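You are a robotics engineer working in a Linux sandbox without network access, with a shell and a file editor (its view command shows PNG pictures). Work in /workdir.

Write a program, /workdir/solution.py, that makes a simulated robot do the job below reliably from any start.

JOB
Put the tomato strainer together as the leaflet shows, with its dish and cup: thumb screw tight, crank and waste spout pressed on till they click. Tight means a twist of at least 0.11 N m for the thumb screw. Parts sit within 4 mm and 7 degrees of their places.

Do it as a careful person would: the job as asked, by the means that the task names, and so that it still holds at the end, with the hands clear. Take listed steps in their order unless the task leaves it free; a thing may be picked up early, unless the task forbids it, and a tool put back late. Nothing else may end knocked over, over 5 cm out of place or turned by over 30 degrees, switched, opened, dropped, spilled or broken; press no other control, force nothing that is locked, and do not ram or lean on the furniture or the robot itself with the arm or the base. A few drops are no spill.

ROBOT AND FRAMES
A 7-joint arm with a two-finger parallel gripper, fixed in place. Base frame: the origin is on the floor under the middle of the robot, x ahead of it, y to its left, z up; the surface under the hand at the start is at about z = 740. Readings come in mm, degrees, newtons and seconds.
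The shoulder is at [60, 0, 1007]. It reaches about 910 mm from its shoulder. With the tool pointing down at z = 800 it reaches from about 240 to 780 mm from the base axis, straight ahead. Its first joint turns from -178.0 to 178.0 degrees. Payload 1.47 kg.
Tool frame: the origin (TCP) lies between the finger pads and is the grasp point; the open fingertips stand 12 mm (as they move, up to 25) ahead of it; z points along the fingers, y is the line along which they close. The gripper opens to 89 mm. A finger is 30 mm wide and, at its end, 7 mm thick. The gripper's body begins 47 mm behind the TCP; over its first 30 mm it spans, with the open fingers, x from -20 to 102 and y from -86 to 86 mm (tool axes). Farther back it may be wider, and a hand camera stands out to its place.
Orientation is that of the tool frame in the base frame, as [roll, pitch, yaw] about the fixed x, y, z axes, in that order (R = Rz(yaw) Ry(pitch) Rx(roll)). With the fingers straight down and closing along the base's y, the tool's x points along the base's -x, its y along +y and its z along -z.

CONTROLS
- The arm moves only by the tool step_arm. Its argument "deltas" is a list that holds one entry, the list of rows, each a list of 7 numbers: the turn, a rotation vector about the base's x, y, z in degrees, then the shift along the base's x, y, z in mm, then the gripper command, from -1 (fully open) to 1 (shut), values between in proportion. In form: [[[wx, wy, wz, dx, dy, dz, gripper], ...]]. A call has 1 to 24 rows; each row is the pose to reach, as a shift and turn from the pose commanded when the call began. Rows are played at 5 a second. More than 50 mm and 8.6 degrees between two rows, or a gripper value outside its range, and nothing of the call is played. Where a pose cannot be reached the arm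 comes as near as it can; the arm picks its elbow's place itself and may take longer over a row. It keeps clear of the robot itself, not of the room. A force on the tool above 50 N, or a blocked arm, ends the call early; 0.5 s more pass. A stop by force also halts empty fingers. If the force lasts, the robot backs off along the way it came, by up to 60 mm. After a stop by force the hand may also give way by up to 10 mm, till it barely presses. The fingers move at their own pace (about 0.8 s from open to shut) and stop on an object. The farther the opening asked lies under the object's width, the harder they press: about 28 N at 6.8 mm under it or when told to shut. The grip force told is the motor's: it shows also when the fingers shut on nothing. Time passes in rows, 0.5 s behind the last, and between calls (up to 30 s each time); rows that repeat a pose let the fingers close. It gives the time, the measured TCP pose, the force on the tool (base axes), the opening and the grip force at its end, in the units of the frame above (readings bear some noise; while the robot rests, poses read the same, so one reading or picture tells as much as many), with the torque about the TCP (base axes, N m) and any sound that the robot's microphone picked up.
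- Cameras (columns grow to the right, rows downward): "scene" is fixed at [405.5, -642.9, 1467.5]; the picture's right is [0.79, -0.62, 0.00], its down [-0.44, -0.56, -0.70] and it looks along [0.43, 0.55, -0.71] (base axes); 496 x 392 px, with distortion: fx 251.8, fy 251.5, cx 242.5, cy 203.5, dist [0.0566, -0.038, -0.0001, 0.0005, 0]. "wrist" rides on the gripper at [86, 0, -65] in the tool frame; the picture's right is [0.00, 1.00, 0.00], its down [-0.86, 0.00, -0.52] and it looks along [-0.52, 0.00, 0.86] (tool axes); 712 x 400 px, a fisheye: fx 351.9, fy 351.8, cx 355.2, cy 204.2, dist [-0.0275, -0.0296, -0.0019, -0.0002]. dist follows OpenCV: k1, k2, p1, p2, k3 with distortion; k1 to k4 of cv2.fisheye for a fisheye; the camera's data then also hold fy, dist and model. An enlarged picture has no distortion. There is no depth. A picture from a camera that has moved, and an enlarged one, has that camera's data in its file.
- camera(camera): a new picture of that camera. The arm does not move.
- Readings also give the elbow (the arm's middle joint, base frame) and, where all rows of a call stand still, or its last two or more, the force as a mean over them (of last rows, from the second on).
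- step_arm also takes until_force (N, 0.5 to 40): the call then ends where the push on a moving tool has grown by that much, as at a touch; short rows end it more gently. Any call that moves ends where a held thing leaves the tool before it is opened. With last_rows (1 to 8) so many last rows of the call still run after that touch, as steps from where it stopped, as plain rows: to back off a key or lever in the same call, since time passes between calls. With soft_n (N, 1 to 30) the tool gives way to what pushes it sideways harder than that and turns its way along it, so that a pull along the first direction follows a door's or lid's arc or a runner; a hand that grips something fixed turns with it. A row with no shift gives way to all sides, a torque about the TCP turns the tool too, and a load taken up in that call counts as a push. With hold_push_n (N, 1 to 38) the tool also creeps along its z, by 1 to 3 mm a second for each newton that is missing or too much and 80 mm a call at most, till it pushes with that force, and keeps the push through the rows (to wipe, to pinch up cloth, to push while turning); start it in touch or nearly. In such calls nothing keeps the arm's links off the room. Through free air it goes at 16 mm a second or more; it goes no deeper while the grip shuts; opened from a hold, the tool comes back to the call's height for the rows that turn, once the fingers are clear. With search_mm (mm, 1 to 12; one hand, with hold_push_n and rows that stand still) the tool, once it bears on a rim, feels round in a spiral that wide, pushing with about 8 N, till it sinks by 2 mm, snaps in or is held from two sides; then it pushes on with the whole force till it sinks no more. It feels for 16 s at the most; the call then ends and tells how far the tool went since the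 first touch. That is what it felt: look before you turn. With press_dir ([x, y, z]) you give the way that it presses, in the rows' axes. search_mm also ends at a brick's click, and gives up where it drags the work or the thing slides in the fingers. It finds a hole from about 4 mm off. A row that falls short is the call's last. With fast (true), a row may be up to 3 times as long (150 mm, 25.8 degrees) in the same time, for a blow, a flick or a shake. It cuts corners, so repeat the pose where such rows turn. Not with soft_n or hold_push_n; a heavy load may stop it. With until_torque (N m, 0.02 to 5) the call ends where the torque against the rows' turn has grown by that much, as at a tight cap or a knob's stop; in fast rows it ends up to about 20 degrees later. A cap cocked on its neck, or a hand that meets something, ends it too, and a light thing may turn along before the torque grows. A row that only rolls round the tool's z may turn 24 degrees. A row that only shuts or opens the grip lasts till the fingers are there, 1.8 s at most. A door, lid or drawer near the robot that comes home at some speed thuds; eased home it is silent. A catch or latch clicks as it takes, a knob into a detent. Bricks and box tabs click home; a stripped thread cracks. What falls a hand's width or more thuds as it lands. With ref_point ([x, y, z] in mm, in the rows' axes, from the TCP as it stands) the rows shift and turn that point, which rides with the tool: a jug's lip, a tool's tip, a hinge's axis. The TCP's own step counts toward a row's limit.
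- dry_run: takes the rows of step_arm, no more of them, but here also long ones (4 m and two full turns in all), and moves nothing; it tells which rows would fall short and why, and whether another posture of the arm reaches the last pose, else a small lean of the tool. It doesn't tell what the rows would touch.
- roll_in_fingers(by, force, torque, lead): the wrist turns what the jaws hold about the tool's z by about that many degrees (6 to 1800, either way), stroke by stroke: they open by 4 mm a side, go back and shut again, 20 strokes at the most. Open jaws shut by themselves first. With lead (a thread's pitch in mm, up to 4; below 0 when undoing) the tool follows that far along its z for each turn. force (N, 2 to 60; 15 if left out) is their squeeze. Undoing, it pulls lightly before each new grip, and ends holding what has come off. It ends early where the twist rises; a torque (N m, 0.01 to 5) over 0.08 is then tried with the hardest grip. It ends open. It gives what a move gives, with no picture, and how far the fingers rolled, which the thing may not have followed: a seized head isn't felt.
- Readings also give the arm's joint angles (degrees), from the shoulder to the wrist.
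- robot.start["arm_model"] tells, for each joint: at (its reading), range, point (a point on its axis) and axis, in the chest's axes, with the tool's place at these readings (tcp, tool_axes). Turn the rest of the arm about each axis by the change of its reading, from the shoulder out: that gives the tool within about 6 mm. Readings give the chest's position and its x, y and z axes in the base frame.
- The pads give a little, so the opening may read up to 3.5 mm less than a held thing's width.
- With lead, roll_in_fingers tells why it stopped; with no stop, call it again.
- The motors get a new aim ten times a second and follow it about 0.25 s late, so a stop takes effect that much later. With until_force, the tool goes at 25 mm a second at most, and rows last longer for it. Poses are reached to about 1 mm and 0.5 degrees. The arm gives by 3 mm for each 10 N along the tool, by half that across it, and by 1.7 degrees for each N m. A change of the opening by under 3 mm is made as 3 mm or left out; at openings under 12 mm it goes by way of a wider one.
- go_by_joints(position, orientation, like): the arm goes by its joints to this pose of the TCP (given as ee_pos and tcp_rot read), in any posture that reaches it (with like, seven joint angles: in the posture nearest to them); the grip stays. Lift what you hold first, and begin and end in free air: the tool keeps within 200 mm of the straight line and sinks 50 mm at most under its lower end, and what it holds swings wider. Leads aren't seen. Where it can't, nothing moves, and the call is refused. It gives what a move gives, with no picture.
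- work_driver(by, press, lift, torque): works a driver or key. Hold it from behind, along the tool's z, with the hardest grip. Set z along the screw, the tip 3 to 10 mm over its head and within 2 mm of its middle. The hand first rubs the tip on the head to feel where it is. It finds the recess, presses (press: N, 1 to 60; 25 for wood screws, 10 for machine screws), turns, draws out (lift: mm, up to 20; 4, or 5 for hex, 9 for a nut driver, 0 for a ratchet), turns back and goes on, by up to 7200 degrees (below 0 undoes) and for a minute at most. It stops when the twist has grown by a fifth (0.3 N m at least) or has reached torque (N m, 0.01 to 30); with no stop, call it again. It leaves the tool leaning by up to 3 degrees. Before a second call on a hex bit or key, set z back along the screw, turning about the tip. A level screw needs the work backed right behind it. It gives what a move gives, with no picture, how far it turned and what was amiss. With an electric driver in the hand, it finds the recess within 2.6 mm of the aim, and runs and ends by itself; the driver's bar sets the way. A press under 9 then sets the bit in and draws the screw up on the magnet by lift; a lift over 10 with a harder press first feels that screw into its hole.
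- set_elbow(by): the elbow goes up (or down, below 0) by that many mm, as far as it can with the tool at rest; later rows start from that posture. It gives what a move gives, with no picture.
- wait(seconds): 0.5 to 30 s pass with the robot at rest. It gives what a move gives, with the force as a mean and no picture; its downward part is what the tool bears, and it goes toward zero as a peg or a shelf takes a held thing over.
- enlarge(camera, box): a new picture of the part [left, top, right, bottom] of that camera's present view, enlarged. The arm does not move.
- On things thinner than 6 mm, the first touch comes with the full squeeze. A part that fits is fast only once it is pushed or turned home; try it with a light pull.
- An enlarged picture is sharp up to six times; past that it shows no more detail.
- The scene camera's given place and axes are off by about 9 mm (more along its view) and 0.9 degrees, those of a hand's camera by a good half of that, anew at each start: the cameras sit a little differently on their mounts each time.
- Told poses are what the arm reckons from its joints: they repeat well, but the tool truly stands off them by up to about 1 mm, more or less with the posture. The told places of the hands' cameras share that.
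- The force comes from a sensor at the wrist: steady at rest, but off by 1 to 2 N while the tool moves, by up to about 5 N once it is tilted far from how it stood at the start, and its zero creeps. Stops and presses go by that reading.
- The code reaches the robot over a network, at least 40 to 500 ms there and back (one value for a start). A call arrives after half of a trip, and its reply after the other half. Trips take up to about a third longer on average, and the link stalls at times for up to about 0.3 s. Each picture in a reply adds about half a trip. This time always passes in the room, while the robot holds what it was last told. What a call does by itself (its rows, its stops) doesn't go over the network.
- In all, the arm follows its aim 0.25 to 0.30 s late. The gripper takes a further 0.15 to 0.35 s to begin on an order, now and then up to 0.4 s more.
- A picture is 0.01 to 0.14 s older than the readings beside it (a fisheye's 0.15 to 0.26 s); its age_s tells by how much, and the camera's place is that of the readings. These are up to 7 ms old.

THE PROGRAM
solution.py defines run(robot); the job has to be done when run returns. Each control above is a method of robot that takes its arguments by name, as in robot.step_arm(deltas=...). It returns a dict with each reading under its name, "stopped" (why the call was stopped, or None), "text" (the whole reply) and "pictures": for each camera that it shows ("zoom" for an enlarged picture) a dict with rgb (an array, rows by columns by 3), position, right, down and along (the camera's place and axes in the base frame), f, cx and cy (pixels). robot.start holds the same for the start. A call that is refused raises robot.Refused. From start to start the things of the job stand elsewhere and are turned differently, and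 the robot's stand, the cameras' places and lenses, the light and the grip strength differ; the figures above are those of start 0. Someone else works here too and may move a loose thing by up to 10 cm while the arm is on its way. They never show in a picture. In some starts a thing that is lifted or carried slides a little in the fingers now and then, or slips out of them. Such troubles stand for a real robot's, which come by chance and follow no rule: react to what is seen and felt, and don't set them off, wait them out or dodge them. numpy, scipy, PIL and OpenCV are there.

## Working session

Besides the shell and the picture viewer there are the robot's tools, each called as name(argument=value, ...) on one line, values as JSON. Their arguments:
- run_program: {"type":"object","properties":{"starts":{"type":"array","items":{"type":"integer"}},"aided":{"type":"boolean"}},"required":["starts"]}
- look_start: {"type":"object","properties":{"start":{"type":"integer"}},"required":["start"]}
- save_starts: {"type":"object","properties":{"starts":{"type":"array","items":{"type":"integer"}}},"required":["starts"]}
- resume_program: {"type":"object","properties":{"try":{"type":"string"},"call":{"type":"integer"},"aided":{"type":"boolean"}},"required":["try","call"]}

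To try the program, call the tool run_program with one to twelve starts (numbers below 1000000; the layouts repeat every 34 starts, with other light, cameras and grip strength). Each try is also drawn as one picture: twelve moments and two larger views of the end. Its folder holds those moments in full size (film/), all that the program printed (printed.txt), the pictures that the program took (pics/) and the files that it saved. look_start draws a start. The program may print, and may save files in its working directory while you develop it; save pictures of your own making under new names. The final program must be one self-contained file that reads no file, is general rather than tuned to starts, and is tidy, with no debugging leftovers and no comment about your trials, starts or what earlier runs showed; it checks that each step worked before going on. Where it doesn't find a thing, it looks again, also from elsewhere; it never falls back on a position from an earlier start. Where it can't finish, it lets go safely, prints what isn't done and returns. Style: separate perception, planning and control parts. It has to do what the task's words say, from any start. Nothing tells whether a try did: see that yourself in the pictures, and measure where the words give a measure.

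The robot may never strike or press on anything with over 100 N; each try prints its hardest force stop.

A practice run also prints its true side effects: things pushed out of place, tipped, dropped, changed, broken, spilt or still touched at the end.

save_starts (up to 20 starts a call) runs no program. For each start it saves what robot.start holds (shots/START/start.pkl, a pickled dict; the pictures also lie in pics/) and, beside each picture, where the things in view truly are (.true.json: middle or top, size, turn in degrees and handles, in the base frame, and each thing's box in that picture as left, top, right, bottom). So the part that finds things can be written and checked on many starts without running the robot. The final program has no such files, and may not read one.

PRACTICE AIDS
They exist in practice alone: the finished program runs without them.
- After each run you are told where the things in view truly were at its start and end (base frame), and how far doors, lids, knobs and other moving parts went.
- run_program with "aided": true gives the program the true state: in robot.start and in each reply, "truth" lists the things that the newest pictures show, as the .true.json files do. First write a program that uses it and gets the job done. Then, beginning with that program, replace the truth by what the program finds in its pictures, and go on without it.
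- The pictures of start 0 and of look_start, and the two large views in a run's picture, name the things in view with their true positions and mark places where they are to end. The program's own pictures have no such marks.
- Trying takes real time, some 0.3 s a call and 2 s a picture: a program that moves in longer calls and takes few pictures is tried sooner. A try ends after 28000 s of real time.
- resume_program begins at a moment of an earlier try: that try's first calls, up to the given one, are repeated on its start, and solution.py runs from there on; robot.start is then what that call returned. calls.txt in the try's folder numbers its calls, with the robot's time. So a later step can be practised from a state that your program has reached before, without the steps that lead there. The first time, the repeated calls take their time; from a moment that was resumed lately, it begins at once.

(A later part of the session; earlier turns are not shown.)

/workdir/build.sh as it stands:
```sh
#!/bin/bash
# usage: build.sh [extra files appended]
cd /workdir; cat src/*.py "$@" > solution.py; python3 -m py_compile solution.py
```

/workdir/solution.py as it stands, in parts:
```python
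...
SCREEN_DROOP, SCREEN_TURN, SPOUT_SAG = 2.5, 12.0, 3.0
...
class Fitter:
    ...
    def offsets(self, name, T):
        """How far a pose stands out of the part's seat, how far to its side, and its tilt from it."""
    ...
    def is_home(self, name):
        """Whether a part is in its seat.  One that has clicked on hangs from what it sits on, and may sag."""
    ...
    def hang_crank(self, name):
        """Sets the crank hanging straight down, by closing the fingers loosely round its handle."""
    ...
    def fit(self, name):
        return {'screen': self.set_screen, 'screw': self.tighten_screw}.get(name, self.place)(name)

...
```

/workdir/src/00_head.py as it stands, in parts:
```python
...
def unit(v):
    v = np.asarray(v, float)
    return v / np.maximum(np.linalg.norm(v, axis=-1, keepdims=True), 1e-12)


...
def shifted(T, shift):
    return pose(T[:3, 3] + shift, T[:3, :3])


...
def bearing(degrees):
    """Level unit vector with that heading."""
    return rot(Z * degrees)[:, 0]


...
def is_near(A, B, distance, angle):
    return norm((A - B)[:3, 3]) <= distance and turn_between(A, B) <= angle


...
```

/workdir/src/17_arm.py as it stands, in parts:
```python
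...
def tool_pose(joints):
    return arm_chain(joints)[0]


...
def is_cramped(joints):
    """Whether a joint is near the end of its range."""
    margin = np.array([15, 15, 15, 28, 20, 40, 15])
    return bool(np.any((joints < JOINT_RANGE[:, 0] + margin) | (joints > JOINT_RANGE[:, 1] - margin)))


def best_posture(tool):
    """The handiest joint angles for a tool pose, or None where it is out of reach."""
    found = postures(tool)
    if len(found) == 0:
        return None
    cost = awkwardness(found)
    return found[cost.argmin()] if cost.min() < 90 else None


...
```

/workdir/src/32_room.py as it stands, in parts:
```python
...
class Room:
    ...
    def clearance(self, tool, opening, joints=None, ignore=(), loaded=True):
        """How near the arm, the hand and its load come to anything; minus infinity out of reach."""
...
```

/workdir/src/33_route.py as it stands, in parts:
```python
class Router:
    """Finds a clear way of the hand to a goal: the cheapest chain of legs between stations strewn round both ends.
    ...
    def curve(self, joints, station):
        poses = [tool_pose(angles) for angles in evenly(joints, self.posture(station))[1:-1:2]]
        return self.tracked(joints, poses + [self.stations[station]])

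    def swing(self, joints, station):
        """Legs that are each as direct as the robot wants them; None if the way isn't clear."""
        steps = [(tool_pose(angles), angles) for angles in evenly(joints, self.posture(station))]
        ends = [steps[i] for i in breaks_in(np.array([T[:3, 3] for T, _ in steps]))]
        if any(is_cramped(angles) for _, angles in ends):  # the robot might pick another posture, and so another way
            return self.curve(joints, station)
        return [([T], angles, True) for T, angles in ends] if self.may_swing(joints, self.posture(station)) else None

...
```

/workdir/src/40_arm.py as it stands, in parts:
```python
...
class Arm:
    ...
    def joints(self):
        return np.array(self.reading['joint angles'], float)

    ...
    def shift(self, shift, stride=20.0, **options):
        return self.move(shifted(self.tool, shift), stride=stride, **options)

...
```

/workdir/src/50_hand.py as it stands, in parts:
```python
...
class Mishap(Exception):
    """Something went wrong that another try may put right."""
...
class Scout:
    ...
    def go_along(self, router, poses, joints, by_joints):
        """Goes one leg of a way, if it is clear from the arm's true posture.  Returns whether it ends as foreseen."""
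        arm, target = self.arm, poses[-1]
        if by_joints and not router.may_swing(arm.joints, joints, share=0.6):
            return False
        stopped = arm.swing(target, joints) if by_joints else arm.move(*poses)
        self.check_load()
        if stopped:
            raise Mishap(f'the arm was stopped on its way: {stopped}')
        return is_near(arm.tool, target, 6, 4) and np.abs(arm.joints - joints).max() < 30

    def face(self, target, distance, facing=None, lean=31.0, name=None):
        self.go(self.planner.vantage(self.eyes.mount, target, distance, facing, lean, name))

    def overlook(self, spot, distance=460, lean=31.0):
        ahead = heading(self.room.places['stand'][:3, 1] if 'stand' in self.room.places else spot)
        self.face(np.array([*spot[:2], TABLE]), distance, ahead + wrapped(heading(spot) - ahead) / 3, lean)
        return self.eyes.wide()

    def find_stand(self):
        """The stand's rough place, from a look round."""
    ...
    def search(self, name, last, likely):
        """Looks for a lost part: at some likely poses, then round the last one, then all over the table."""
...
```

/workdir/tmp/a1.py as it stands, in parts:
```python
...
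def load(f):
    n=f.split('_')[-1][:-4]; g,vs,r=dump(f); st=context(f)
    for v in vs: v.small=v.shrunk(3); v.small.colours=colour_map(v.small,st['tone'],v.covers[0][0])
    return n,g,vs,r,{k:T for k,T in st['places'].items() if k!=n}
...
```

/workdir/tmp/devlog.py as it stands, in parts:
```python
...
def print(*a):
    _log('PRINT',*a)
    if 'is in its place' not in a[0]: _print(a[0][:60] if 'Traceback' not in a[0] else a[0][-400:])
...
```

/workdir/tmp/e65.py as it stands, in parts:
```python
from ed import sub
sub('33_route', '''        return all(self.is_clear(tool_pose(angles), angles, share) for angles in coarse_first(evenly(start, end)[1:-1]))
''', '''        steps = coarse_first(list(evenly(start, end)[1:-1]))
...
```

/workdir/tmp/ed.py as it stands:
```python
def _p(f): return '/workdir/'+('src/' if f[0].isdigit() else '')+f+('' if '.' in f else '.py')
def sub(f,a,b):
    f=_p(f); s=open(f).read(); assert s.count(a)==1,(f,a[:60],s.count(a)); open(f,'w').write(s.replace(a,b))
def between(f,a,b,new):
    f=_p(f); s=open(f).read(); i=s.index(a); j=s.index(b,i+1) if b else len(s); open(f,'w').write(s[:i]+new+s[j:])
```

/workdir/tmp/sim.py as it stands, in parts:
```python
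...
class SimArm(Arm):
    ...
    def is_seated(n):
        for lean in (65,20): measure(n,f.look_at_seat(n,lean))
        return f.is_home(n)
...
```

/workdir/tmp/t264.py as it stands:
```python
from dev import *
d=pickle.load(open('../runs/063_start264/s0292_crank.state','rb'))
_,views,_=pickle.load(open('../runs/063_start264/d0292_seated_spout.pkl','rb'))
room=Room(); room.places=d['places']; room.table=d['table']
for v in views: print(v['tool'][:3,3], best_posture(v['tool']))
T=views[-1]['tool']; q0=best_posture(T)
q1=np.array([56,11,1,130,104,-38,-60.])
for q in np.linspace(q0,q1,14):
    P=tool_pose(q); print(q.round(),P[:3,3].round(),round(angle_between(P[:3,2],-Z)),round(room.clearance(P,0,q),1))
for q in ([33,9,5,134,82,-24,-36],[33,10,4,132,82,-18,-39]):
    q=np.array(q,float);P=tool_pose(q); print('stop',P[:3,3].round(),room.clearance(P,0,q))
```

```bash
cd /workdir; grep -n -E "STEP|PRINT|SWING|NO ROUTE|SHORT|levelled|seated s" runs/063_start262/log.txt | cut -c1-210 | tail -42; echo; grep -h "SWING off" runs/06[0-3]*/log.txt | cut -c1-200 | grep -v "lean 4[2-6]>" | head -20
```

```text
154:[314 738s] STEP keep screen cpu 131
156:[318 744s]    seated screen q=0.81 offsets [2.8 1.  2. ] in stand [ 52.9   0.7 104.4] err [-0.5 -0.2 -0.3] (true [620.0, 62.0, 843.0] 169.0/92)
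157:[322 749s]    seated screen q=0.79 offsets [2.7 1.  2. ] in stand [ 52.7   0.6 104.4] err [-0.5 -0.  -0.3] (true [620.0, 62.0, 843.0] 169.0/92)
158:[322 749s] STEP keep bushing cpu 134
172:[348 789s]    SHORT [655. 271. 864.] lean 1>1 face 1 got [656. 254. 863.] lean 1>-93 face 1 [25. 41. -3. 75.  1. 64. 22.] clock: 789.0 ee_pos: [655.8, 254.5, 862.6] tcp_rot: [178.6, 0.1, 0.7] ft_force: [-0.
176:[355 806s] STEP keep screen cpu 140
178:[359 812s]    seated screen q=0.82 offsets [2.9 1.1 2. ] in stand [ 52.9   0.7 104.3] err [-0.4 -0.2 -0.4] (true [620.0, 62.0, 843.0] 169.0/92)
179:[363 820s]    seated screen q=0.82 offsets [2.8 0.6 2.2] in stand [ 52.8   0.5 104.8] err [-0.5 -0.1 -0.1] (true [620.0, 62.0, 843.0] 169.0/92)
180:[363 820s] STEP keep bushing cpu 143
194:[389 861s]    SHORT [655. 271. 865.] lean 1>-13 face 1 got [656. 252. 863.] lean 2>-89 face 1 [25. 41. -2. 75. -1. 64. 23.] clock: 861.4 ee_pos: [655.6, 252.1, 862.7] tcp_rot: [178.0, 0.0, 0.8] ft_force: [-
198:[396 878s] STEP keep screen cpu 153
200:[400 884s]    seated screen q=0.82 offsets [3.  0.7 2.4] in stand [ 53.    0.6 105. ] err [-0.2 -0.3 -0.2] (true [620.0, 62.0, 843.0] 169.0/92)
201:[404 892s]    seated screen q=0.82 offsets [3.  0.5 2.5] in stand [ 53.    0.6 105.4] err [-0.3 -0.3  0.1] (true [620.0, 62.0, 843.0] 169.0/92)
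208:[415 912s]    SHORT [620.  63. 859.] lean 1>90 face -90 got [620.  58. 859.] lean 0>124 face -90 [ 11.  24.  -6. 103.   4.  53.  93.] clock: 911.6 ee_pos: [619.9, 58.2, 858.7] tcp_rot: [179.8, 0.3, -89.7] f
210:[417 915s]    SHORT [620.  58. 919.] lean 0>124 face -90 got [620.  62. 918.] lean 0>124 face -90 [12. 20. -6. 99.  3. 61. 94.] clock: 915.2 ee_pos: [619.7, 62.4, 918.5] tcp_rot: [179.8, 0.3, -89.8] ft_forc
211:[419 916s]    seated screen q=0.69 offsets [1.2 1.1 2.7] in stand [ 51.3   0.5 104.6] err [-0.   0.5  0.1] (true [620.0, 63.0, 842.0] 170.0/93)
212:[427 930s]    seated screen q=0.84 offsets [1.2 1.3 2.7] in stand [ 51.2   0.5 104.3] err [ 0.1  0.5 -0.2] (true [620.0, 63.0, 842.0] 170.0/93)
219:[438 949s]    SHORT [617.  62. 858.] lean 12>0 face -90 got [617.  58. 858.] lean 12>-2 face -90 [ 14.  18.  -8. 117.   2.  34.  96.] clock: 949.0 ee_pos: [617.4, 57.5, 858.1] tcp_rot: [-168.2, -0.3, -90.1]
221:[440 953s]    SHORT [618.  57. 918.] lean 12>-1 face -90 got [617.  62. 919.] lean 12>-1 face -90 [ 15.  12.  -9. 114.   0.  42.  96.] clock: 952.9 ee_pos: [617.4, 62.3, 918.7] tcp_rot: [-168.1, -0.2, -89.9
222:[447 962s]    seated screen q=0.78 offsets [0.7 0.4 2.1] in stand [ 50.7  -0.3 105.7] err [-0.9  0.  -0. ] (true [621.0, 64.0, 844.0] 146.0/92)
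223:[447 962s] STEP keep bushing cpu 164
225:[454 985s]    NO ROUTE line 45 [521. 208. 885.] lean 60>-0 face -0 -> [521. 208. 884.] lean 60>-0 face -0 [28. 28.]
226:[454 985s]    NO ROUTE swing 60 [521. 208. 885.] lean 60>-0 face -0 -> [521. 208. 884.] lean 60>-0 face -0 [28. 28.]
234:[472 1065s]    SHORT [620. 224. 863.] lean 1>90 face 90 got [620. 228. 864.] lean 1>90 face 90 [ 21.  31.   2.  92.   0.  57. -68.] clock: 1064.6 ee_pos: [619.9, 227.6, 863.7] tcp_rot: [-180.0, -0.9, 89.9] 
236:[474 1068s]    SHORT [620. 228. 924.] lean 1>90 face 90 got [620. 223. 924.] lean 1>101 face 90 [ 20.  28.   2.  87.  -0.  65. -68.] clock: 1068.2 ee_pos: [619.8, 223.2, 923.9] tcp_rot: [-179.9, -0.5, 89.9]
251:[497 1102s]    SHORT [649. 243. 932.] lean 15>-2 face 0 got [650. 238. 932.] lean 15>-6 face 0 [ 34.  25. -12.  95.  -3.  48.  25.] clock: 1101.9 ee_pos: [649.6, 238.2, 931.5] tcp_rot: [178.3, -14.8, 0.6] f
254:[500 1114s] STEP hang_crank crank cpu 233
258:[512 1135s] PRINT The crank is in its place.
259:[512 1135s] STEP fit spout cpu 234
260:[520 1149s]    seated screen q=0.80 offsets [1.4 0.2 0.8] in stand [ 51.4  -0.1 105.1] err [-0.2  0.3  0.6] (true [620.0, 63.0, 844.0] 173.0/90)
271:[541 1184s]    SHORT [621.  -6. 922.] lean 0>124 face -90 got [621.  -2. 922.] lean 0>109 face -90 [-15.  20.  17.  99.  -6.  62.  94.] clock: 1183.6 ee_pos: [620.7, -1.8, 922.0] tcp_rot: [179.9, 0.3, -89.8
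272:[543 1185s]    seated spout q=0.98 offsets [0.  2.7 1.2] in stand [149.    0.4 101.6] err [-0.  -0.3 -0.1] (true [620.0, -4.0, 841.0] 92.0/92)
273:[543 1185s] STEP level_spout spout cpu 238
275:[559 1217s]    seated spout q=0.97 offsets [0.8 0.8 0.3] in stand [149.8   0.2 103.3] err [-0.3 -0.1  0.1] (true [620.0, -5.0, 843.0] 131.0/91)
276:[559 1217s]   levelled True [ 0.8  0.3 -1.8]
277:[559 1217s] PRINT The spout is in its place.
278:[559 1217s] STEP keep crank cpu 239
282:[563 1223s] STEP fit hopper cpu 240
293:[588 1267s] PRINT The hopper is in its place.
294:[588 1267s] STEP fit plunger cpu 247
306:[612 1313s] PRINT The plunger is in its place.
307:[616 1318s] PRINT The strainer is put together.

[167 348s]    SWING off [514. -20. 927.] lean 6>83 face -97 got [514. -20. 927.] lean 6>81 face -98 [-10.  -1.   5. 125.   8.  56.  88.] wanted [ 32.  -0. -37. 125.   7.  56.  88.]
[156 270s]    SWING off [522.   9. 938.] lean 0>144 face 1 got [522.   9. 938.] lean 0>46 face 1 [-66.   1.  67. 122.  -1.  58.   0.] wanted [-35.   0.  37. 121.  -0.  58.   0.]
[122 259s]    SWING off [ 490. -106.  888.] lean 0>-18 face 78 got [ 490. -106.  888.] lean 0>79 face 78 [-60.   1.  46. 130.  -1.  49. -92.] wanted [-20.   1.   6. 130.  -0.  49. -92.]
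[317 780s]    SWING off [487. 156. 931.] lean 0>145 face 87 got [487. 156. 930.] lean 0>-3 face 87 [ -6.  -1.  26. 124.   0.  57. -67.] wanted [-34.  -1.  54. 124.   1.  57. -68.]
[271 675s]    SWING off [ 535.  370. 1027.] lean 51>54 face 52 got [ 535.  370. 1027.] lean 51>54 face 52 [ 36.   1.   4. 124.  64.  12. -70.] wanted [ 11.   2.  29. 124.  63.  11. -70.]
[220 578s]    SWING off [ 584.  297. 1034.] lean 52>50 face 61 got [ 584.  296. 1034.] lean 52>50 face 61 [  2.   1.  28. 122.  66.  17. -89.] wanted [ 32.   1.  -3. 122.  67.  18. -90.]
```

```bash
cd /workdir/tmp; cat > e66.py <<'EOF'
from ed import sub
sub('33_route', '''        if any(is_cramped(angles) for _, angles in ends):  # the robot might pick another posture, and so another way
            return self.curve(joints, station)
''', '''        if is_flipped(joints) or any(is_flipped(angles) or is_cramped(angles) for _, angles in ends):
            return self.curve(joints, station)  # the robot might pick another posture or way than the one foreseen
''')
sub('17_arm', '''def best_posture(tool):''', '''def is_flipped(joints):
    """Whether the wrist is bent backwards, or turned far to the side."""
    return joints[5] < 0 or abs(joints[4]) > 120


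def best_posture(tool):''')
sub('50_hand', '''        if stopped:
            raise Mishap(f'the arm was stopped on its way: {stopped}')
        return is_near(arm.tool, target, 6, 4) and np.abs(arm.joints - joints).max() < 30
''', '''        if stopped:
            self.recoil()
            raise Mishap(f'the arm was stopped on its way: {stopped}')
        return is_near(arm.tool, target, 6, 4) and np.abs(arm.joints - joints).max() < 30

    def recoil(self):
        """Takes the hand gently off what it has met, to the side where there is the most room."""
        arm = self.arm
        ways = [Z] + [unit(Z + 2 * bearing(turn)) for turn in range(0, 360, 45)]
        way = max(ways, key=lambda way: sum(
            self.room.clearance(shifted(arm.tool, way * far), arm.gap, arm.joints) for far in (8, 20, 40)))
        arm.shift(way * 40, stride=5, until_force=15)
''')
EOF
python3 e66.py; cat >> t264.py <<'EOF'
for q in ([33,9,5,134,82,-24,-36],[33,10,4,132,82,-18,-39]):
    q=np.array(q,float);P=tool_pose(q)
    ways = [Z] + [unit(Z + 2 * bearing(turn)) for turn in range(0, 360, 45)]
    print([[round(room.clearance(shifted(P,w*f),0,q)) for f in (8,20,40)] for w in ways])
goal=tool_pose(q1)
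r=Router(room,T,q0,goal,0,np.random.default_rng(0)); legs=r.way(Router.swing,45)
for l in legs: print(len(l[0]),l[0][-1][:3,3].round(),l[1].round(),l[2])
EOF
python3 t264.py | tail -5
```

```text
stop [558. 177. 918.] -0.7913753680899488
stop [564. 196. 909.] -0.31868154473151833
[[6, 17, 36], [2, 6, 14], [1, 4, 18], [0, 4, 23], [0, 5, 24], [1, 4, 22], [4, 4, 17], [7, 8, 14], [6, 11, 13]]
[[2, 7, 26], [0, 4, 18], [0, 9, 28], [2, 13, 33], [1, 11, 29], [-2, 4, 18], [-3, -3, 5], [-3, -2, 12], [-2, -1, 3]]
13 [470. 254. 919.] [ 50.  11.   7. 130. 103. -39. -60.] False
```

```bash
cd /workdir; sed -n 118,150p runs/063_start262/log.txt | cut -c1-215; echo ...; sed -n 158,176p runs/063_start262/log.txt | cut -c1-215; echo ...; sed -n 223,253p runs/063_start262/log.txt | cut -c1-215; (cd tmp; OMP_NUM_THREADS=1 timeout 75 python3 -u sim.py plain 26 > s1.txt 2>&1 & cd tmp; OMP_NUM_THREADS=1 timeout 75 python3 -u sim.py plain 18 > s2.txt 2>&1; wait; cat s1.txt s2.txt)
```

```text
[242 614s]   grasp crank cost 14  #44 [440. 319. 769.] lean 0>85 face -5
[247 622s]    lying crank q=0.71 moved [ 0.1 -1.9  0.2] 1deg err [-0.4 -0.7  0.1] (true [441.0, 332.0, 751.0] 173.0/90)
[247 622s]   grasp crank cost 16  #44 [440. 317. 769.] lean 0>-73 face -6
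[251 629s]   took crank gap 6.8 26.5
[253 630s]    held crank q=0.84 gap 6.8 change [-0.5  0.   0.5  0.9 -0.6  0.3] err [-0.4 -0.  -0.5] (true [440.0, 332.0, 781.0] 174.0/90)
[253 630s]    carry line [440. 332.] h29 > [584. 347.] h30 > [653. 286.] h139
[257 636s]    stand from here [0.  0.1 0. ]
[260 639s]    held crank q=0.87 gap 6.8 change [ 1.7 -0.   1.4  0.3 -7.7  0.3] err [-0.6  0.7  1.9] (true [653.0, 285.0, 851.0] -180.0/91)
[263 645s]    held crank q=0.84 gap 6.8 change [ 0.  -0.  -0.1  0.2 -0.4  0.2] err [-1.2  0.3  2.4] (true [655.0, 286.0, 846.0] -179.0/91)
[265 652s]    SHORT [651. 240. 868.] lean 15>-5 face 1 got [651. 244. 870.] lean 15>-3 face 1 [ 24.  29.   0.  98. -11.  39.  31.] clock: 651.6 ee_pos: [650.8, 244.1, 870.2] tcp_rot: [179.1, -15.3, 0.7] ft_force: [-
[269 656s]   push crank False short by -1.1 [651. 244. 868.] lean 15>-5 face 1 F [ 4.3 21.7  2.1] gap 7.2 j [ 23.  28.   1. 100. -11.  38.  30.]
[270 658s]    SHORT [650. 271. 872.] lean 16>1 face 1 got [651. 250. 869.] lean 15>-7 face 1 [ 25.  30.  -0.  96. -12.  41.  32.] clock: 658.2 ee_pos: [650.8, 249.5, 868.6] tcp_rot: [177.9, -14.8, 1.1] ft_force: [-3
[272 662s]   laying crank [607. 412. 770.] lean 9>22 face 31
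[272 662s]    carry line [654. 288.] h137 > [600. 425.] h40
[275 672s]    step_arm stopped in row 8: force n [] F [-0.2  0.2 -0.1] gap 6.8
[277 675s] STEP keep screen cpu 124
[281 682s]    TRUTH moved crank [655.0, 286.0, 846.0] -> [600.0, 424.0, 751.0] -149.0 90
[281 682s]    seated screen q=0.84 offsets [2.5 1.  2. ] in stand [ 52.5   0.9 104.5] err [ 0.3  0.2 -0. ] (true [619.0, 62.0, 843.0] 170.0/92)
[281 682s] STEP keep bushing cpu 125
[283 684s]    seated bushing q=0.62 offsets [0.2 0.6 3.4] in stand [-31.2  -0.4 105.1] err [-0.5 -0.6  0.6] (true [620.0, 212.0, 844.0] 90.0/93)
[283 684s]   grasp crank cost 21  #44 [608. 413. 769.] lean 1>-147 face 30
[288 692s]    lying crank q=0.84 moved [ 0.3 -0.4 -1.1] 1deg err [-0.3  0.3 -0.3] (true [600.0, 424.0, 751.0] -149.0/90)
[288 692s]   grasp crank cost 22  #44 [608. 412. 768.] lean 0>145 face 31
[292 700s]   took crank gap 6.8 27.1
[294 701s]    TRUTH moved crank [600.0, 424.0, 751.0] -> [600.0, 425.0, 781.0] -149.0 90
[294 701s]    held crank q=0.87 gap 6.8 change [-0.3  0.1  0.5  1.1 -0.5  0.6] err [-1.1 -0.5 -0.2] (true [600.0, 425.0, 781.0] -149.0/90)
[294 701s]    carry line [599. 425.] h29 > [653. 286.] h139
[297 705s]    TRUTH moved crank [600.0, 425.0, 781.0] -> [654.0, 285.0, 898.0] -179.0 91
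[297 705s]    stand from here [0.1 0.4 0.1]
[300 708s]    TRUTH moved crank [654.0, 285.0, 898.0] -> [653.0, 285.0, 854.0] -179.0 91
[300 708s]    held crank q=0.82 gap 6.8 change [-0.  -0.1  0.  -0.1  0.1  0.1] err [-0.1  0.7 -0.2] (true [653.0, 285.0, 854.0] -179.0/91)
[306 719s]   push crank False short by -1.3 [649. 245. 871.] lean 15>-6 face 0 F [ 6.  19.9 -4.9] gap 7.2 j [26. 28. -3. 99. -8. 39. 29.]
[307 721s]    SHORT [649. 270. 872.] lean 15>-1 face 0 got [649. 254. 870.] lean 15>-7 face 0 [28. 30. -4. 96. -9. 42. 31.] clock: 721.3 ee_pos: [649.3, 254.1, 870.3] tcp_rot: [178.2, -14.4, 0.3] ft_force: [-0.2, 0.
...
[322 749s] STEP keep bushing cpu 134
[324 752s]    seated bushing q=0.67 offsets [1.9 0.7 3.6] in stand [-33.    0.1 105.1] err [ 0.1 -0.9  0.6] (true [620.0, 214.0, 844.0] 158.0/93)
[324 752s]   grasp crank cost 21  #44 [609. 413. 769.] lean 0>-103 face 30
[329 760s]    lying crank q=0.87 moved [ 0.4 -1.3 -0.7] 1deg err [-0.4  0.2 -0.3] (true [601.0, 424.0, 751.0] -149.0/90)
[329 760s]   grasp crank cost 24  #44 [609. 412. 768.] lean 0>145 face 31
[333 768s]   took crank gap 6.8 26.7
[335 769s]    TRUTH moved crank [601.0, 424.0, 751.0] -> [600.0, 424.0, 781.0] -150.0 90
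[335 769s]    held crank q=0.89 gap 6.8 change [-0.1 -0.   0.6  1.2 -0.4  0.7] err [-0.3  0.  -0.2] (true [600.0, 424.0, 781.0] -150.0/90)
[335 769s]    carry line [600. 424.] h29 > [654. 286.] h139
[338 773s]    TRUTH moved crank [600.0, 424.0, 781.0] -> [654.0, 286.0, 890.0] -179.0 91
[338 773s]    stand from here [0.2 0.2 0.2]
[341 776s]    TRUTH moved crank [654.0, 286.0, 890.0] -> [655.0, 285.0, 845.0] -179.0 91
[341 776s]    held crank q=0.84 gap 6.8 change [-0.1 -0.1  0.1  0.1 -0.1  0.2] err [-1.1  0.7 -0.4] (true [655.0, 285.0, 845.0] -179.0/91)
[347 787s]   push crank False short by -1.1 [656. 244. 863.] lean 1>-87 face 1 F [ 7.5 19.6 -4.4] gap 7.2 j [24. 39. -2. 79.  2. 62. 21.]
[348 789s]    SHORT [655. 271. 864.] lean 1>1 face 1 got [656. 254. 863.] lean 1>-93 face 1 [25. 41. -3. 75.  1. 64. 22.] clock: 789.0 ee_pos: [655.8, 254.5, 862.6] tcp_rot: [178.6, 0.1, 0.7] ft_force: [-0.4, -0.1, 
[350 792s]   laying crank [609. 413. 769.] lean 1>-56 face 31
[350 792s]    carry line [654. 285.] h138 > [600. 425.] h40
[353 803s]    step_arm stopped in row 13: force  [] F [0.  0.  0.2] gap 6.8
[355 806s] STEP keep screen cpu 140
...
[447 962s] STEP keep bushing cpu 164
[449 965s]    seated bushing q=0.89 offsets [5.  0.3 2.9] in stand [-36.   -0.3 105.3] err [-0.4 -1.8  1.8] (true [620.0, 218.0, 843.0] -180.0/90)
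[454 985s]    NO ROUTE line 45 [521. 208. 885.] lean 60>-0 face -0 -> [521. 208. 884.] lean 60>-0 face -0 [28. 28.]
[454 985s]    NO ROUTE swing 60 [521. 208. 885.] lean 60>-0 face -0 -> [521. 208. 884.] lean 60>-0 face -0 [28. 28.]
[459 1026s]    seated bushing q=1.00 offsets [6.9 2.  0.8] in stand [-37.9  -0.1 102.9] err [-0.5  0.  -0.1] (true [620.0, 218.0, 843.0] -180.0/90)
[462 1030s]    seated bushing q=1.00 offsets [6.9 1.9 0.9] in stand [-37.9  -0.1 102.9] err [-0.5  0.1 -0. ] (true [620.0, 218.0, 843.0] -180.0/90)
[462 1030s]   grasp bushing cost 19  #0 [619. 235. 863.] lean 0>-89 face 91
[466 1036s]    lying bushing q=0.90 moved [ 0.2 -0.   0.1] 0deg err [-0.3  0.1  0.1] (true [620.0, 218.0, 843.0] -180.0/90)
[466 1036s]   grasp bushing cost 20  #0 [620. 235. 863.] lean 0>-89 face 91
[469 1042s]   took bushing gap 31.9 10.2
[471 1044s]    held bushing q=0.85 gap 31.9 change [ 1.6 -0.1 -1.   0.  -0.5 -0.2] err [-0.2  1.5  1.3] (true [620.0, 218.0, 843.0] -180.0/90)
[472 1065s]    SHORT [620. 224. 863.] lean 1>90 face 90 got [620. 228. 864.] lean 1>90 face 90 [ 21.  31.   2.  92.   0.  57. -68.] clock: 1064.6 ee_pos: [619.9, 227.6, 863.7] tcp_rot: [-180.0, -0.9, 89.9] ft_force:
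[472 1065s]   push bushing True short by 1.0 [620. 227. 863.] lean 1>90 face 90 F [ 1.4  6.4 -0.4] gap 31.9 j [ 21.  31.   2.  92.   0.  57. -68.]
[474 1068s]    SHORT [620. 228. 924.] lean 1>90 face 90 got [620. 223. 924.] lean 1>101 face 90 [ 20.  28.   2.  87.  -0.  65. -68.] clock: 1068.2 ee_pos: [619.8, 223.2, 923.9] tcp_rot: [-179.9, -0.5, 89.9] ft_force
[476 1069s]    seated bushing q=0.90 offsets [1.2 0.3 2.5] in stand [-32.2   0.2 105.2] err [-0.1  0.4  0.8] (true [620.0, 212.0, 844.0] 176.0/92)
[476 1069s]   grasp crank cost 21  #44 [608. 414. 769.] lean 0>128 face 30
[481 1076s]    lying crank q=0.87 moved [ 0.7 -1.2 -0.3] 1deg err [-0.  -0.4 -0.2] (true [600.0, 425.0, 751.0] -149.0/90)
[481 1076s]   grasp crank cost 23  #44 [608. 413. 768.] lean 0>141 face 31
[485 1084s]   took crank gap 6.8 26.9
[487 1085s]    TRUTH moved crank [600.0, 425.0, 751.0] -> [600.0, 425.0, 781.0] -149.0 90
[487 1085s]    held crank q=0.88 gap 6.8 change [-0.4 -0.   0.2  1.1 -0.3  0.3] err [-0.7 -0.2 -0.2] (true [600.0, 425.0, 781.0] -149.0/90)
[487 1085s]    carry line [599. 425.] h29 > [653. 286.] h139
[490 1089s]    TRUTH moved crank [600.0, 425.0, 781.0] -> [653.0, 285.0, 899.0] -179.0 91
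[490 1089s]    stand from here [ 0.1  0.2 -0. ]
[493 1092s]    TRUTH moved crank [653.0, 285.0, 899.0] -> [653.0, 286.0, 855.0] -180.0 91
[493 1092s]    held crank q=0.80 gap 6.8 change [-0.1 -0.1  0.1  0.1 -0.   0.2] err [-0.4  0.2 -0.6] (true [653.0, 286.0, 855.0] -180.0/91)
[494 1097s]    step_arm None ['heard: snap'] F [-0.1  3.4 -2.1] gap 6.8
[495 1098s]   push crank True short by -0.7 [650. 244. 872.] lean 15>-4 face 1 F [ 2.8  7.8 -4.1] gap 6.8 j [ 34.  29. -11.  99.  -2.  39.  26.]
[497 1102s]    SHORT [649. 243. 932.] lean 15>-2 face 0 got [650. 238. 932.] lean 15>-6 face 0 [ 34.  25. -12.  95.  -3.  48.  25.] clock: 1101.9 ee_pos: [649.6, 238.2, 931.5] tcp_rot: [178.3, -14.8, 0.6] ft_force: 
[500 1114s]    TRUTH moved crank [653.0, 286.0, 855.0] -> [624.0, 259.0, 810.0] 180.0 90
[500 1114s]    seated crank q=0.97 offsets [0.3 1.5 0.2] in stand [-53.3   0.1 103.3] err [ 0.1 -0.1 -0.4] (true [624.0, 259.0, 810.0] 180.0/90)
seed 26 layout 26 done 10 25s route 10s {}
     lay hopper
seed 18 layout 18 done 10 36s route 24s {'noline': 1}
bash: cd: tmp: No such file or directory
```

```bash
cd /workdir; python3 - <<'EOF'
import glob,re,numpy as np,collections
rows=[]
for f in sorted(glob.glob('runs/05[4-9]*/log.txt')+glob.glob('runs/06*/log.txt')):
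    step=None
    for l in open(f):
        m=re.search(r'STEP (\w+) (\w+)',l)
        if m: step=m.group(1)+' '+m.group(2)
        m=re.search(r'seated screen q=([\d.]+) offsets \[([^\]]+)\]',l)
        if m and float(m.group(1))>0.47: rows.append((f[5:-8],step,*map(float,m.group(2).split())))
for st in sorted({r[1] for r in rows}):
    a=np.array([r[2] for r in rows if r[1]==st]); print(st,len(a),np.percentile(a,[0,5,50,90,95,99,100]).round(1))
print([r for r in rows if r[2]>1.7])
EOF
grep -c "push crank False" runs/05[4-9]*/log.txt runs/06*/log.txt | grep -v ":0"; cat tmp/s2.txt
```

```text
fit screen 106 [-1.4  0.6  0.9  1.5  1.7  2.5  3.7]
fit spout 81 [0.8 0.9 1.5 2.  2.1 2.9 3.4]
keep screen 42 [-1.9  0.1  1.   3.   3.8  4.8  4.8]
[('054_start162', 'fit spout', 1.8, 1.1, 0.4), ('054_start167', 'fit spout', 2.0, 0.7, 2.4), ('056_start207', 'fit spout', 2.0, 0.8, 0.2), ('056_start213', 'fit spout', 2.8, 0.2, 0.7), ('056_start214', 'keep screen', 2.0, 0.2, 4.0), ('056_start214', 'keep screen', 4.8, 0.2, 4.3), ('056_start214', 'keep screen', 4.7, 0.4, 4.1), ('056_start214', 'keep screen', 1.8, 1.0, 3.0), ('056_start214', 'keep screen', 1.8, 0.3, 2.9), ('056_start215', 'fit spout', 2.6, 0.9, 1.0), ('057_start214', 'keep screen', 3.7, 0.3, 3.8), ('057_start214', 'keep screen', 3.8, 0.7, 3.4), ('058_start217', 'fit spout', 2.1, 1.0, 1.0), ('058_start218', 'fit spout', 2.0, 0.3, 1.6), ('058_start222', 'fit screen', 2.1, 1.0, 3.9), ('058_start222', 'fit screen', 2.0, 0.5, 4.0), ('058_start225', 'fit spout', 1.9, 0.5, 1.7), ('059_start221', 'fit spout', 2.0, 0.2, 0.7), ('059_start240', 'fit spout', 1.8, 0.5, 1.2), ('060_start247', 'fit spout', 1.9, 0.3, 1.1), ('060_start249', 'fit spout', 1.9, 0.4, 0.3), ('062_start251', 'fit screen', 1.8, 0.9, 3.6), ('062_start256', 'fit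 screen', 3.7, 1.2, 3.5), ('062_start256', 'fit screen', 2.5, 0.8, 2.2), ('062_start256', 'keep screen', 2.8, 0.9, 1.6), ('062_start256', 'fit spout', 3.4, 1.0, 1.0), ('063_start261', 'fit spout', 1.9, 0.1, 0.4), ('063_start262', 'keep screen', 2.5, 1.0, 2.0), ('063_start262', 'keep screen', 2.8, 1.0, 2.0), ('063_start262', 'keep screen', 2.7, 1.0, 2.0), ('063_start262', 'keep screen', 2.9, 1.1, 2.0), ('063_start262', 'keep screen', 2.8, 0.6, 2.2), ('063_start262', 'keep screen', 3.0, 0.7, 2.4), ('063_start262', 'keep screen', 3.0, 0.5, 2.5), ('063_start266', 'fit spout', 2.4, 1.1, 0.5), ('063_start267', 'fit spout', 1.8, 0.2, 0.8), ('063_start288', 'fit spout', 1.8, 1.0, 0.5)]
runs/056_start214/log.txt:36
runs/057_start214/log.txt:1
runs/063_start262/log.txt:4
seed 18 layout 18 done 10 36s route 24s {'noline': 1}
```

```bash
cd /workdir/tmp; cat > e67.py <<'EOF'
from ed import sub
sub('17_arm', '''    """Whether the wrist is bent backwards, or turned far to the side."""
    return joints[5] < 0 or abs(joints[4]) > 120
''', '''    """Whether the wrist is bent backwards."""
    return joints[5] < 0
''')
sub('60_job', '''        is_there = (not self.room.load and self.is_home(name) and self.is_seated(name)) or self.fit(name)
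        return is_there and (name != 'crank' or self.hang_crank(name))
''', '''        is_there = not self.room.load and self.is_home(name) and self.is_seated(name)
        if is_there and name == 'screen':  # if it gives way, so does the auger, and the crank can't click on
            is_there = self.offsets(name, self.room.places[name])[0] < SCREEN_PLAY
        return (is_there or self.fit(name)) and (name != 'crank' or self.hang_crank(name))
''')
sub('18_steps', '''SCREEN_DROOP, SCREEN_TURN, SPOUT_SAG = 2.5, 12.0, 3.0''', '''SCREEN_DROOP, SCREEN_TURN, SCREEN_PLAY, SPOUT_SAG = 2.5, 12.0, 2.2, 3.0''')
EOF
python3 e67.py; python3 - <<'EOF'
import pickle,glob,numpy as np
print({tuple(np.round(pickle.load(open(f,'rb'))['joint angles'],-1).astype(int)) for f in glob.glob('/workdir/shots/*/start.pkl')})
EOF
(OMP_NUM_THREADS=1 timeout 100 python3 -u sim.py plain 26 16 > s1.txt 2>&1 & OMP_NUM_THREADS=1 timeout 100 python3 -u sim.py plain 29 23 > s2.txt 2>&1; wait; cat s1.txt s2.txt); cd ..; awk 'length>120' src/*.py; ./build.sh; cp -r src src_bak39; grep -n -i -E "pickle|open\(|truth|debug|trial|imwrite|start [0-9]|TODO" solution.py; python3 -m pyflakes solution.py 2>&1 | head; wc -l solution.py
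```

```text
{(np.int64(70), np.int64(-20), np.int64(0), np.int64(120), np.int64(0), np.int64(90), np.int64(-110)), (np.int64(30), np.int64(0), np.int64(0), np.int64(100), np.int64(0), np.int64(90), np.int64(-150)), (np.int64(70), np.int64(-10), np.int64(0), np.int64(100), np.int64(0), np.int64(90), np.int64(-110)), (np.int64(20), np.int64(0), np.int64(10), np.int64(90), np.int64(0), np.int64(90), np.int64(-150)), (np.int64(70), np.int64(-30), np.int64(0), np.int64(130), np.int64(0), np.int64(80), np.int64(-110)), (np.int64(30), np.int64(0), np.int64(0), np.int64(90), np.int64(0), np.int64(90), np.int64(-150)), (np.int64(-40), np.int64(-20), np.int64(20), np.int64(110), np.int64(10), np.int64(90), np.int64(160)), (np.int64(80), np.int64(-20), np.int64(-50), np.int64(110), np.int64(-20), np.int64(80), np.int64(-140)), (np.int64(80), np.int64(-50), np.int64(-40), np.int64(130), np.int64(-30), np.int64(90), np.int64(-140)), (np.int64(70), np.int64(-30), np.int64(-30), np.int64(110), np.int64(-10), np.int64(100), np.int64(-140)), (np.int64(80), np.int64(-60), np.int64(-50), np.int64(130), np.int64(-40), np.int64(100), np.int64(-140)), (np.int64(80), np.int64(-40), np.int64(-50), np.int64(100), np.int64(-30), np.int64(100), np.int64(-150)), (np.int64(80), np.int64(-40), np.int64(-40), np.int64(110), np.int64(-30), np.int64(100), np.int64(-140)), (np.int64(50), np.int64(-10), np.int64(0), np.int64(100), np.int64(0), np.int64(90), np.int64(-130)), (np.int64(50), np.int64(0), np.int64(0), np.int64(90), np.int64(0), np.int64(90), np.int64(-130)), (np.int64(70), np.int64(-10), np.int64(0), np.int64(110), np.int64(0), np.int64(80), np.int64(-110)), (np.int64(-40), np.int64(-10), np.int64(10), np.int64(100), np.int64(0), np.int64(90), np.int64(150)), (np.int64(-100), np.int64(-50),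 np.int64(50), np.int64(120), np.int64(30), np.int64(90), np.int64(120)), (np.int64(-100), np.int64(-50), np.int64(50), np.int64(120), np.int64(40), np.int64(90), np.int64(120))}
seed 26 layout 26 done 10 25s route 10s {}
     lay hopper
seed 16 layout 16 done 10 29s route 10s {}
     lay plunger
     lay hopper
seed 29 layout 29 done 10 23s route 9s {}
     lay hopper
seed 23 layout 23 done 10 37s route 13s {}
     lay screw
     lay plunger
python3.13: No module named pyflakes
2565 solution.py
```

```bash
cd /workdir; cat src/45_eyes.py src/25_find.py | grep -n -E '"""|#' | cut -c1-170; grep -n -E '#' src/10_shapes.py src/15_parts.py src/20_view.py | cut -c1-190
```

```text
1:# =============================================================================
2:# Control: the hand's camera
3:# =============================================================================
6:    """Takes pictures with the hand's camera."""
7:    FIELD = (75, 0), (635, 400)  # the part of the fisheye's picture that enlarges well
38:        """An enlarged picture of some points of a thing, with a margin (mm) round them."""
55:# =============================================================================
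56:# Perception: finding things by their colours and outlines
57:# =============================================================================
62:# What a pixel of a colour (column) counts where a thing's colour (row) should be seen.
73:    """The logarithm of the table's green, by which colours are told in any light."""
80:    """Each pixel's colour.  The hand and the room round the table count as hidden."""
97:    """The corners of as much of the table top as the views show."""
112:    """A picture of a shape's colours (0: none), given where its points fall."""
125:    """Looks for one thing in some views; what the other known things account for is left out."""
141:        """Near 1 where the outline at T fills a patch of the right colours in all views."""
157:        """Where the middles of patches of the thing's colour would lie at that height."""
172:        """Slides and turns the thing as long as its score grows; if free, also lifts and tilts it."""
187:        """Scores and poses, the best first.  ways: poses whose place on the table and turn about z are open."""
198:        """The likeliest pose near a rough one for each way to lie, and some that are lifted or tilted."""
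207:        """The likeliest poses at any tilt that have the thing's mark where T has it, or higher."""
216:        """The first few of some scored poses that are turned differently."""
229:# =============================================================================
230:# Perception: where a part is exactly
231:# =============================================================================
234:    """A soft thing, narrowed along a direction of the base frame."""
246:    """The best agreement and pose of fits from each guess, narrow and then wide, up to one that is good enough."""
258:    """Poses whose outlines can't be told from T's from afar."""
261:    if name in ('spout', 'bushing'):  # end over end, about the middle of its widest stretch
273:    """A part that rests on something, at the guess's height and tilt."""
279:    """Tries for a better fit near the last one as long as that helps."""
290:    """A part that may lie in any way."""
307:    """A part in the fingers, where it may have slid.  Returns the agreement and its pose in the tool frame."""
329:    """The stand in one view, whose camera may sit well off its told place, most of all along its view."""
339:    """The stand, and the camera's seat on the hand.  Views that agree badly at first join in a later round."""
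351:    """A part in its seat, which leaves it little play but along and about its own z."""
src/10_shapes.py:1:# =============================================================================
src/10_shapes.py:2:# Models: solids, the parts, the stand
src/10_shapes.py:3:# =============================================================================
src/10_shapes.py:80:    FOOT, RIM = 5.0, 0.6  # a tray is rounded: its outline is that far above its bottom, and below its top
src/15_parts.py:6:# The stand's frame lies on the table under the throat; its x points to the spout.
src/15_parts.py:58:# The colour by which each thing is first picked out, and the middle of that patch.
src/15_parts.py:78:# How things may lie on a level surface (tilts from upright); the first way is the handiest.
src/20_view.py:1:# =============================================================================
src/20_view.py:2:# Perception: pictures, and fitting shapes to their edges
src/20_view.py:3:# =============================================================================
src/20_view.py:126:EDGE_NOISE = 2.5  # pixels; generous, since the errors of neighbouring points go together
```

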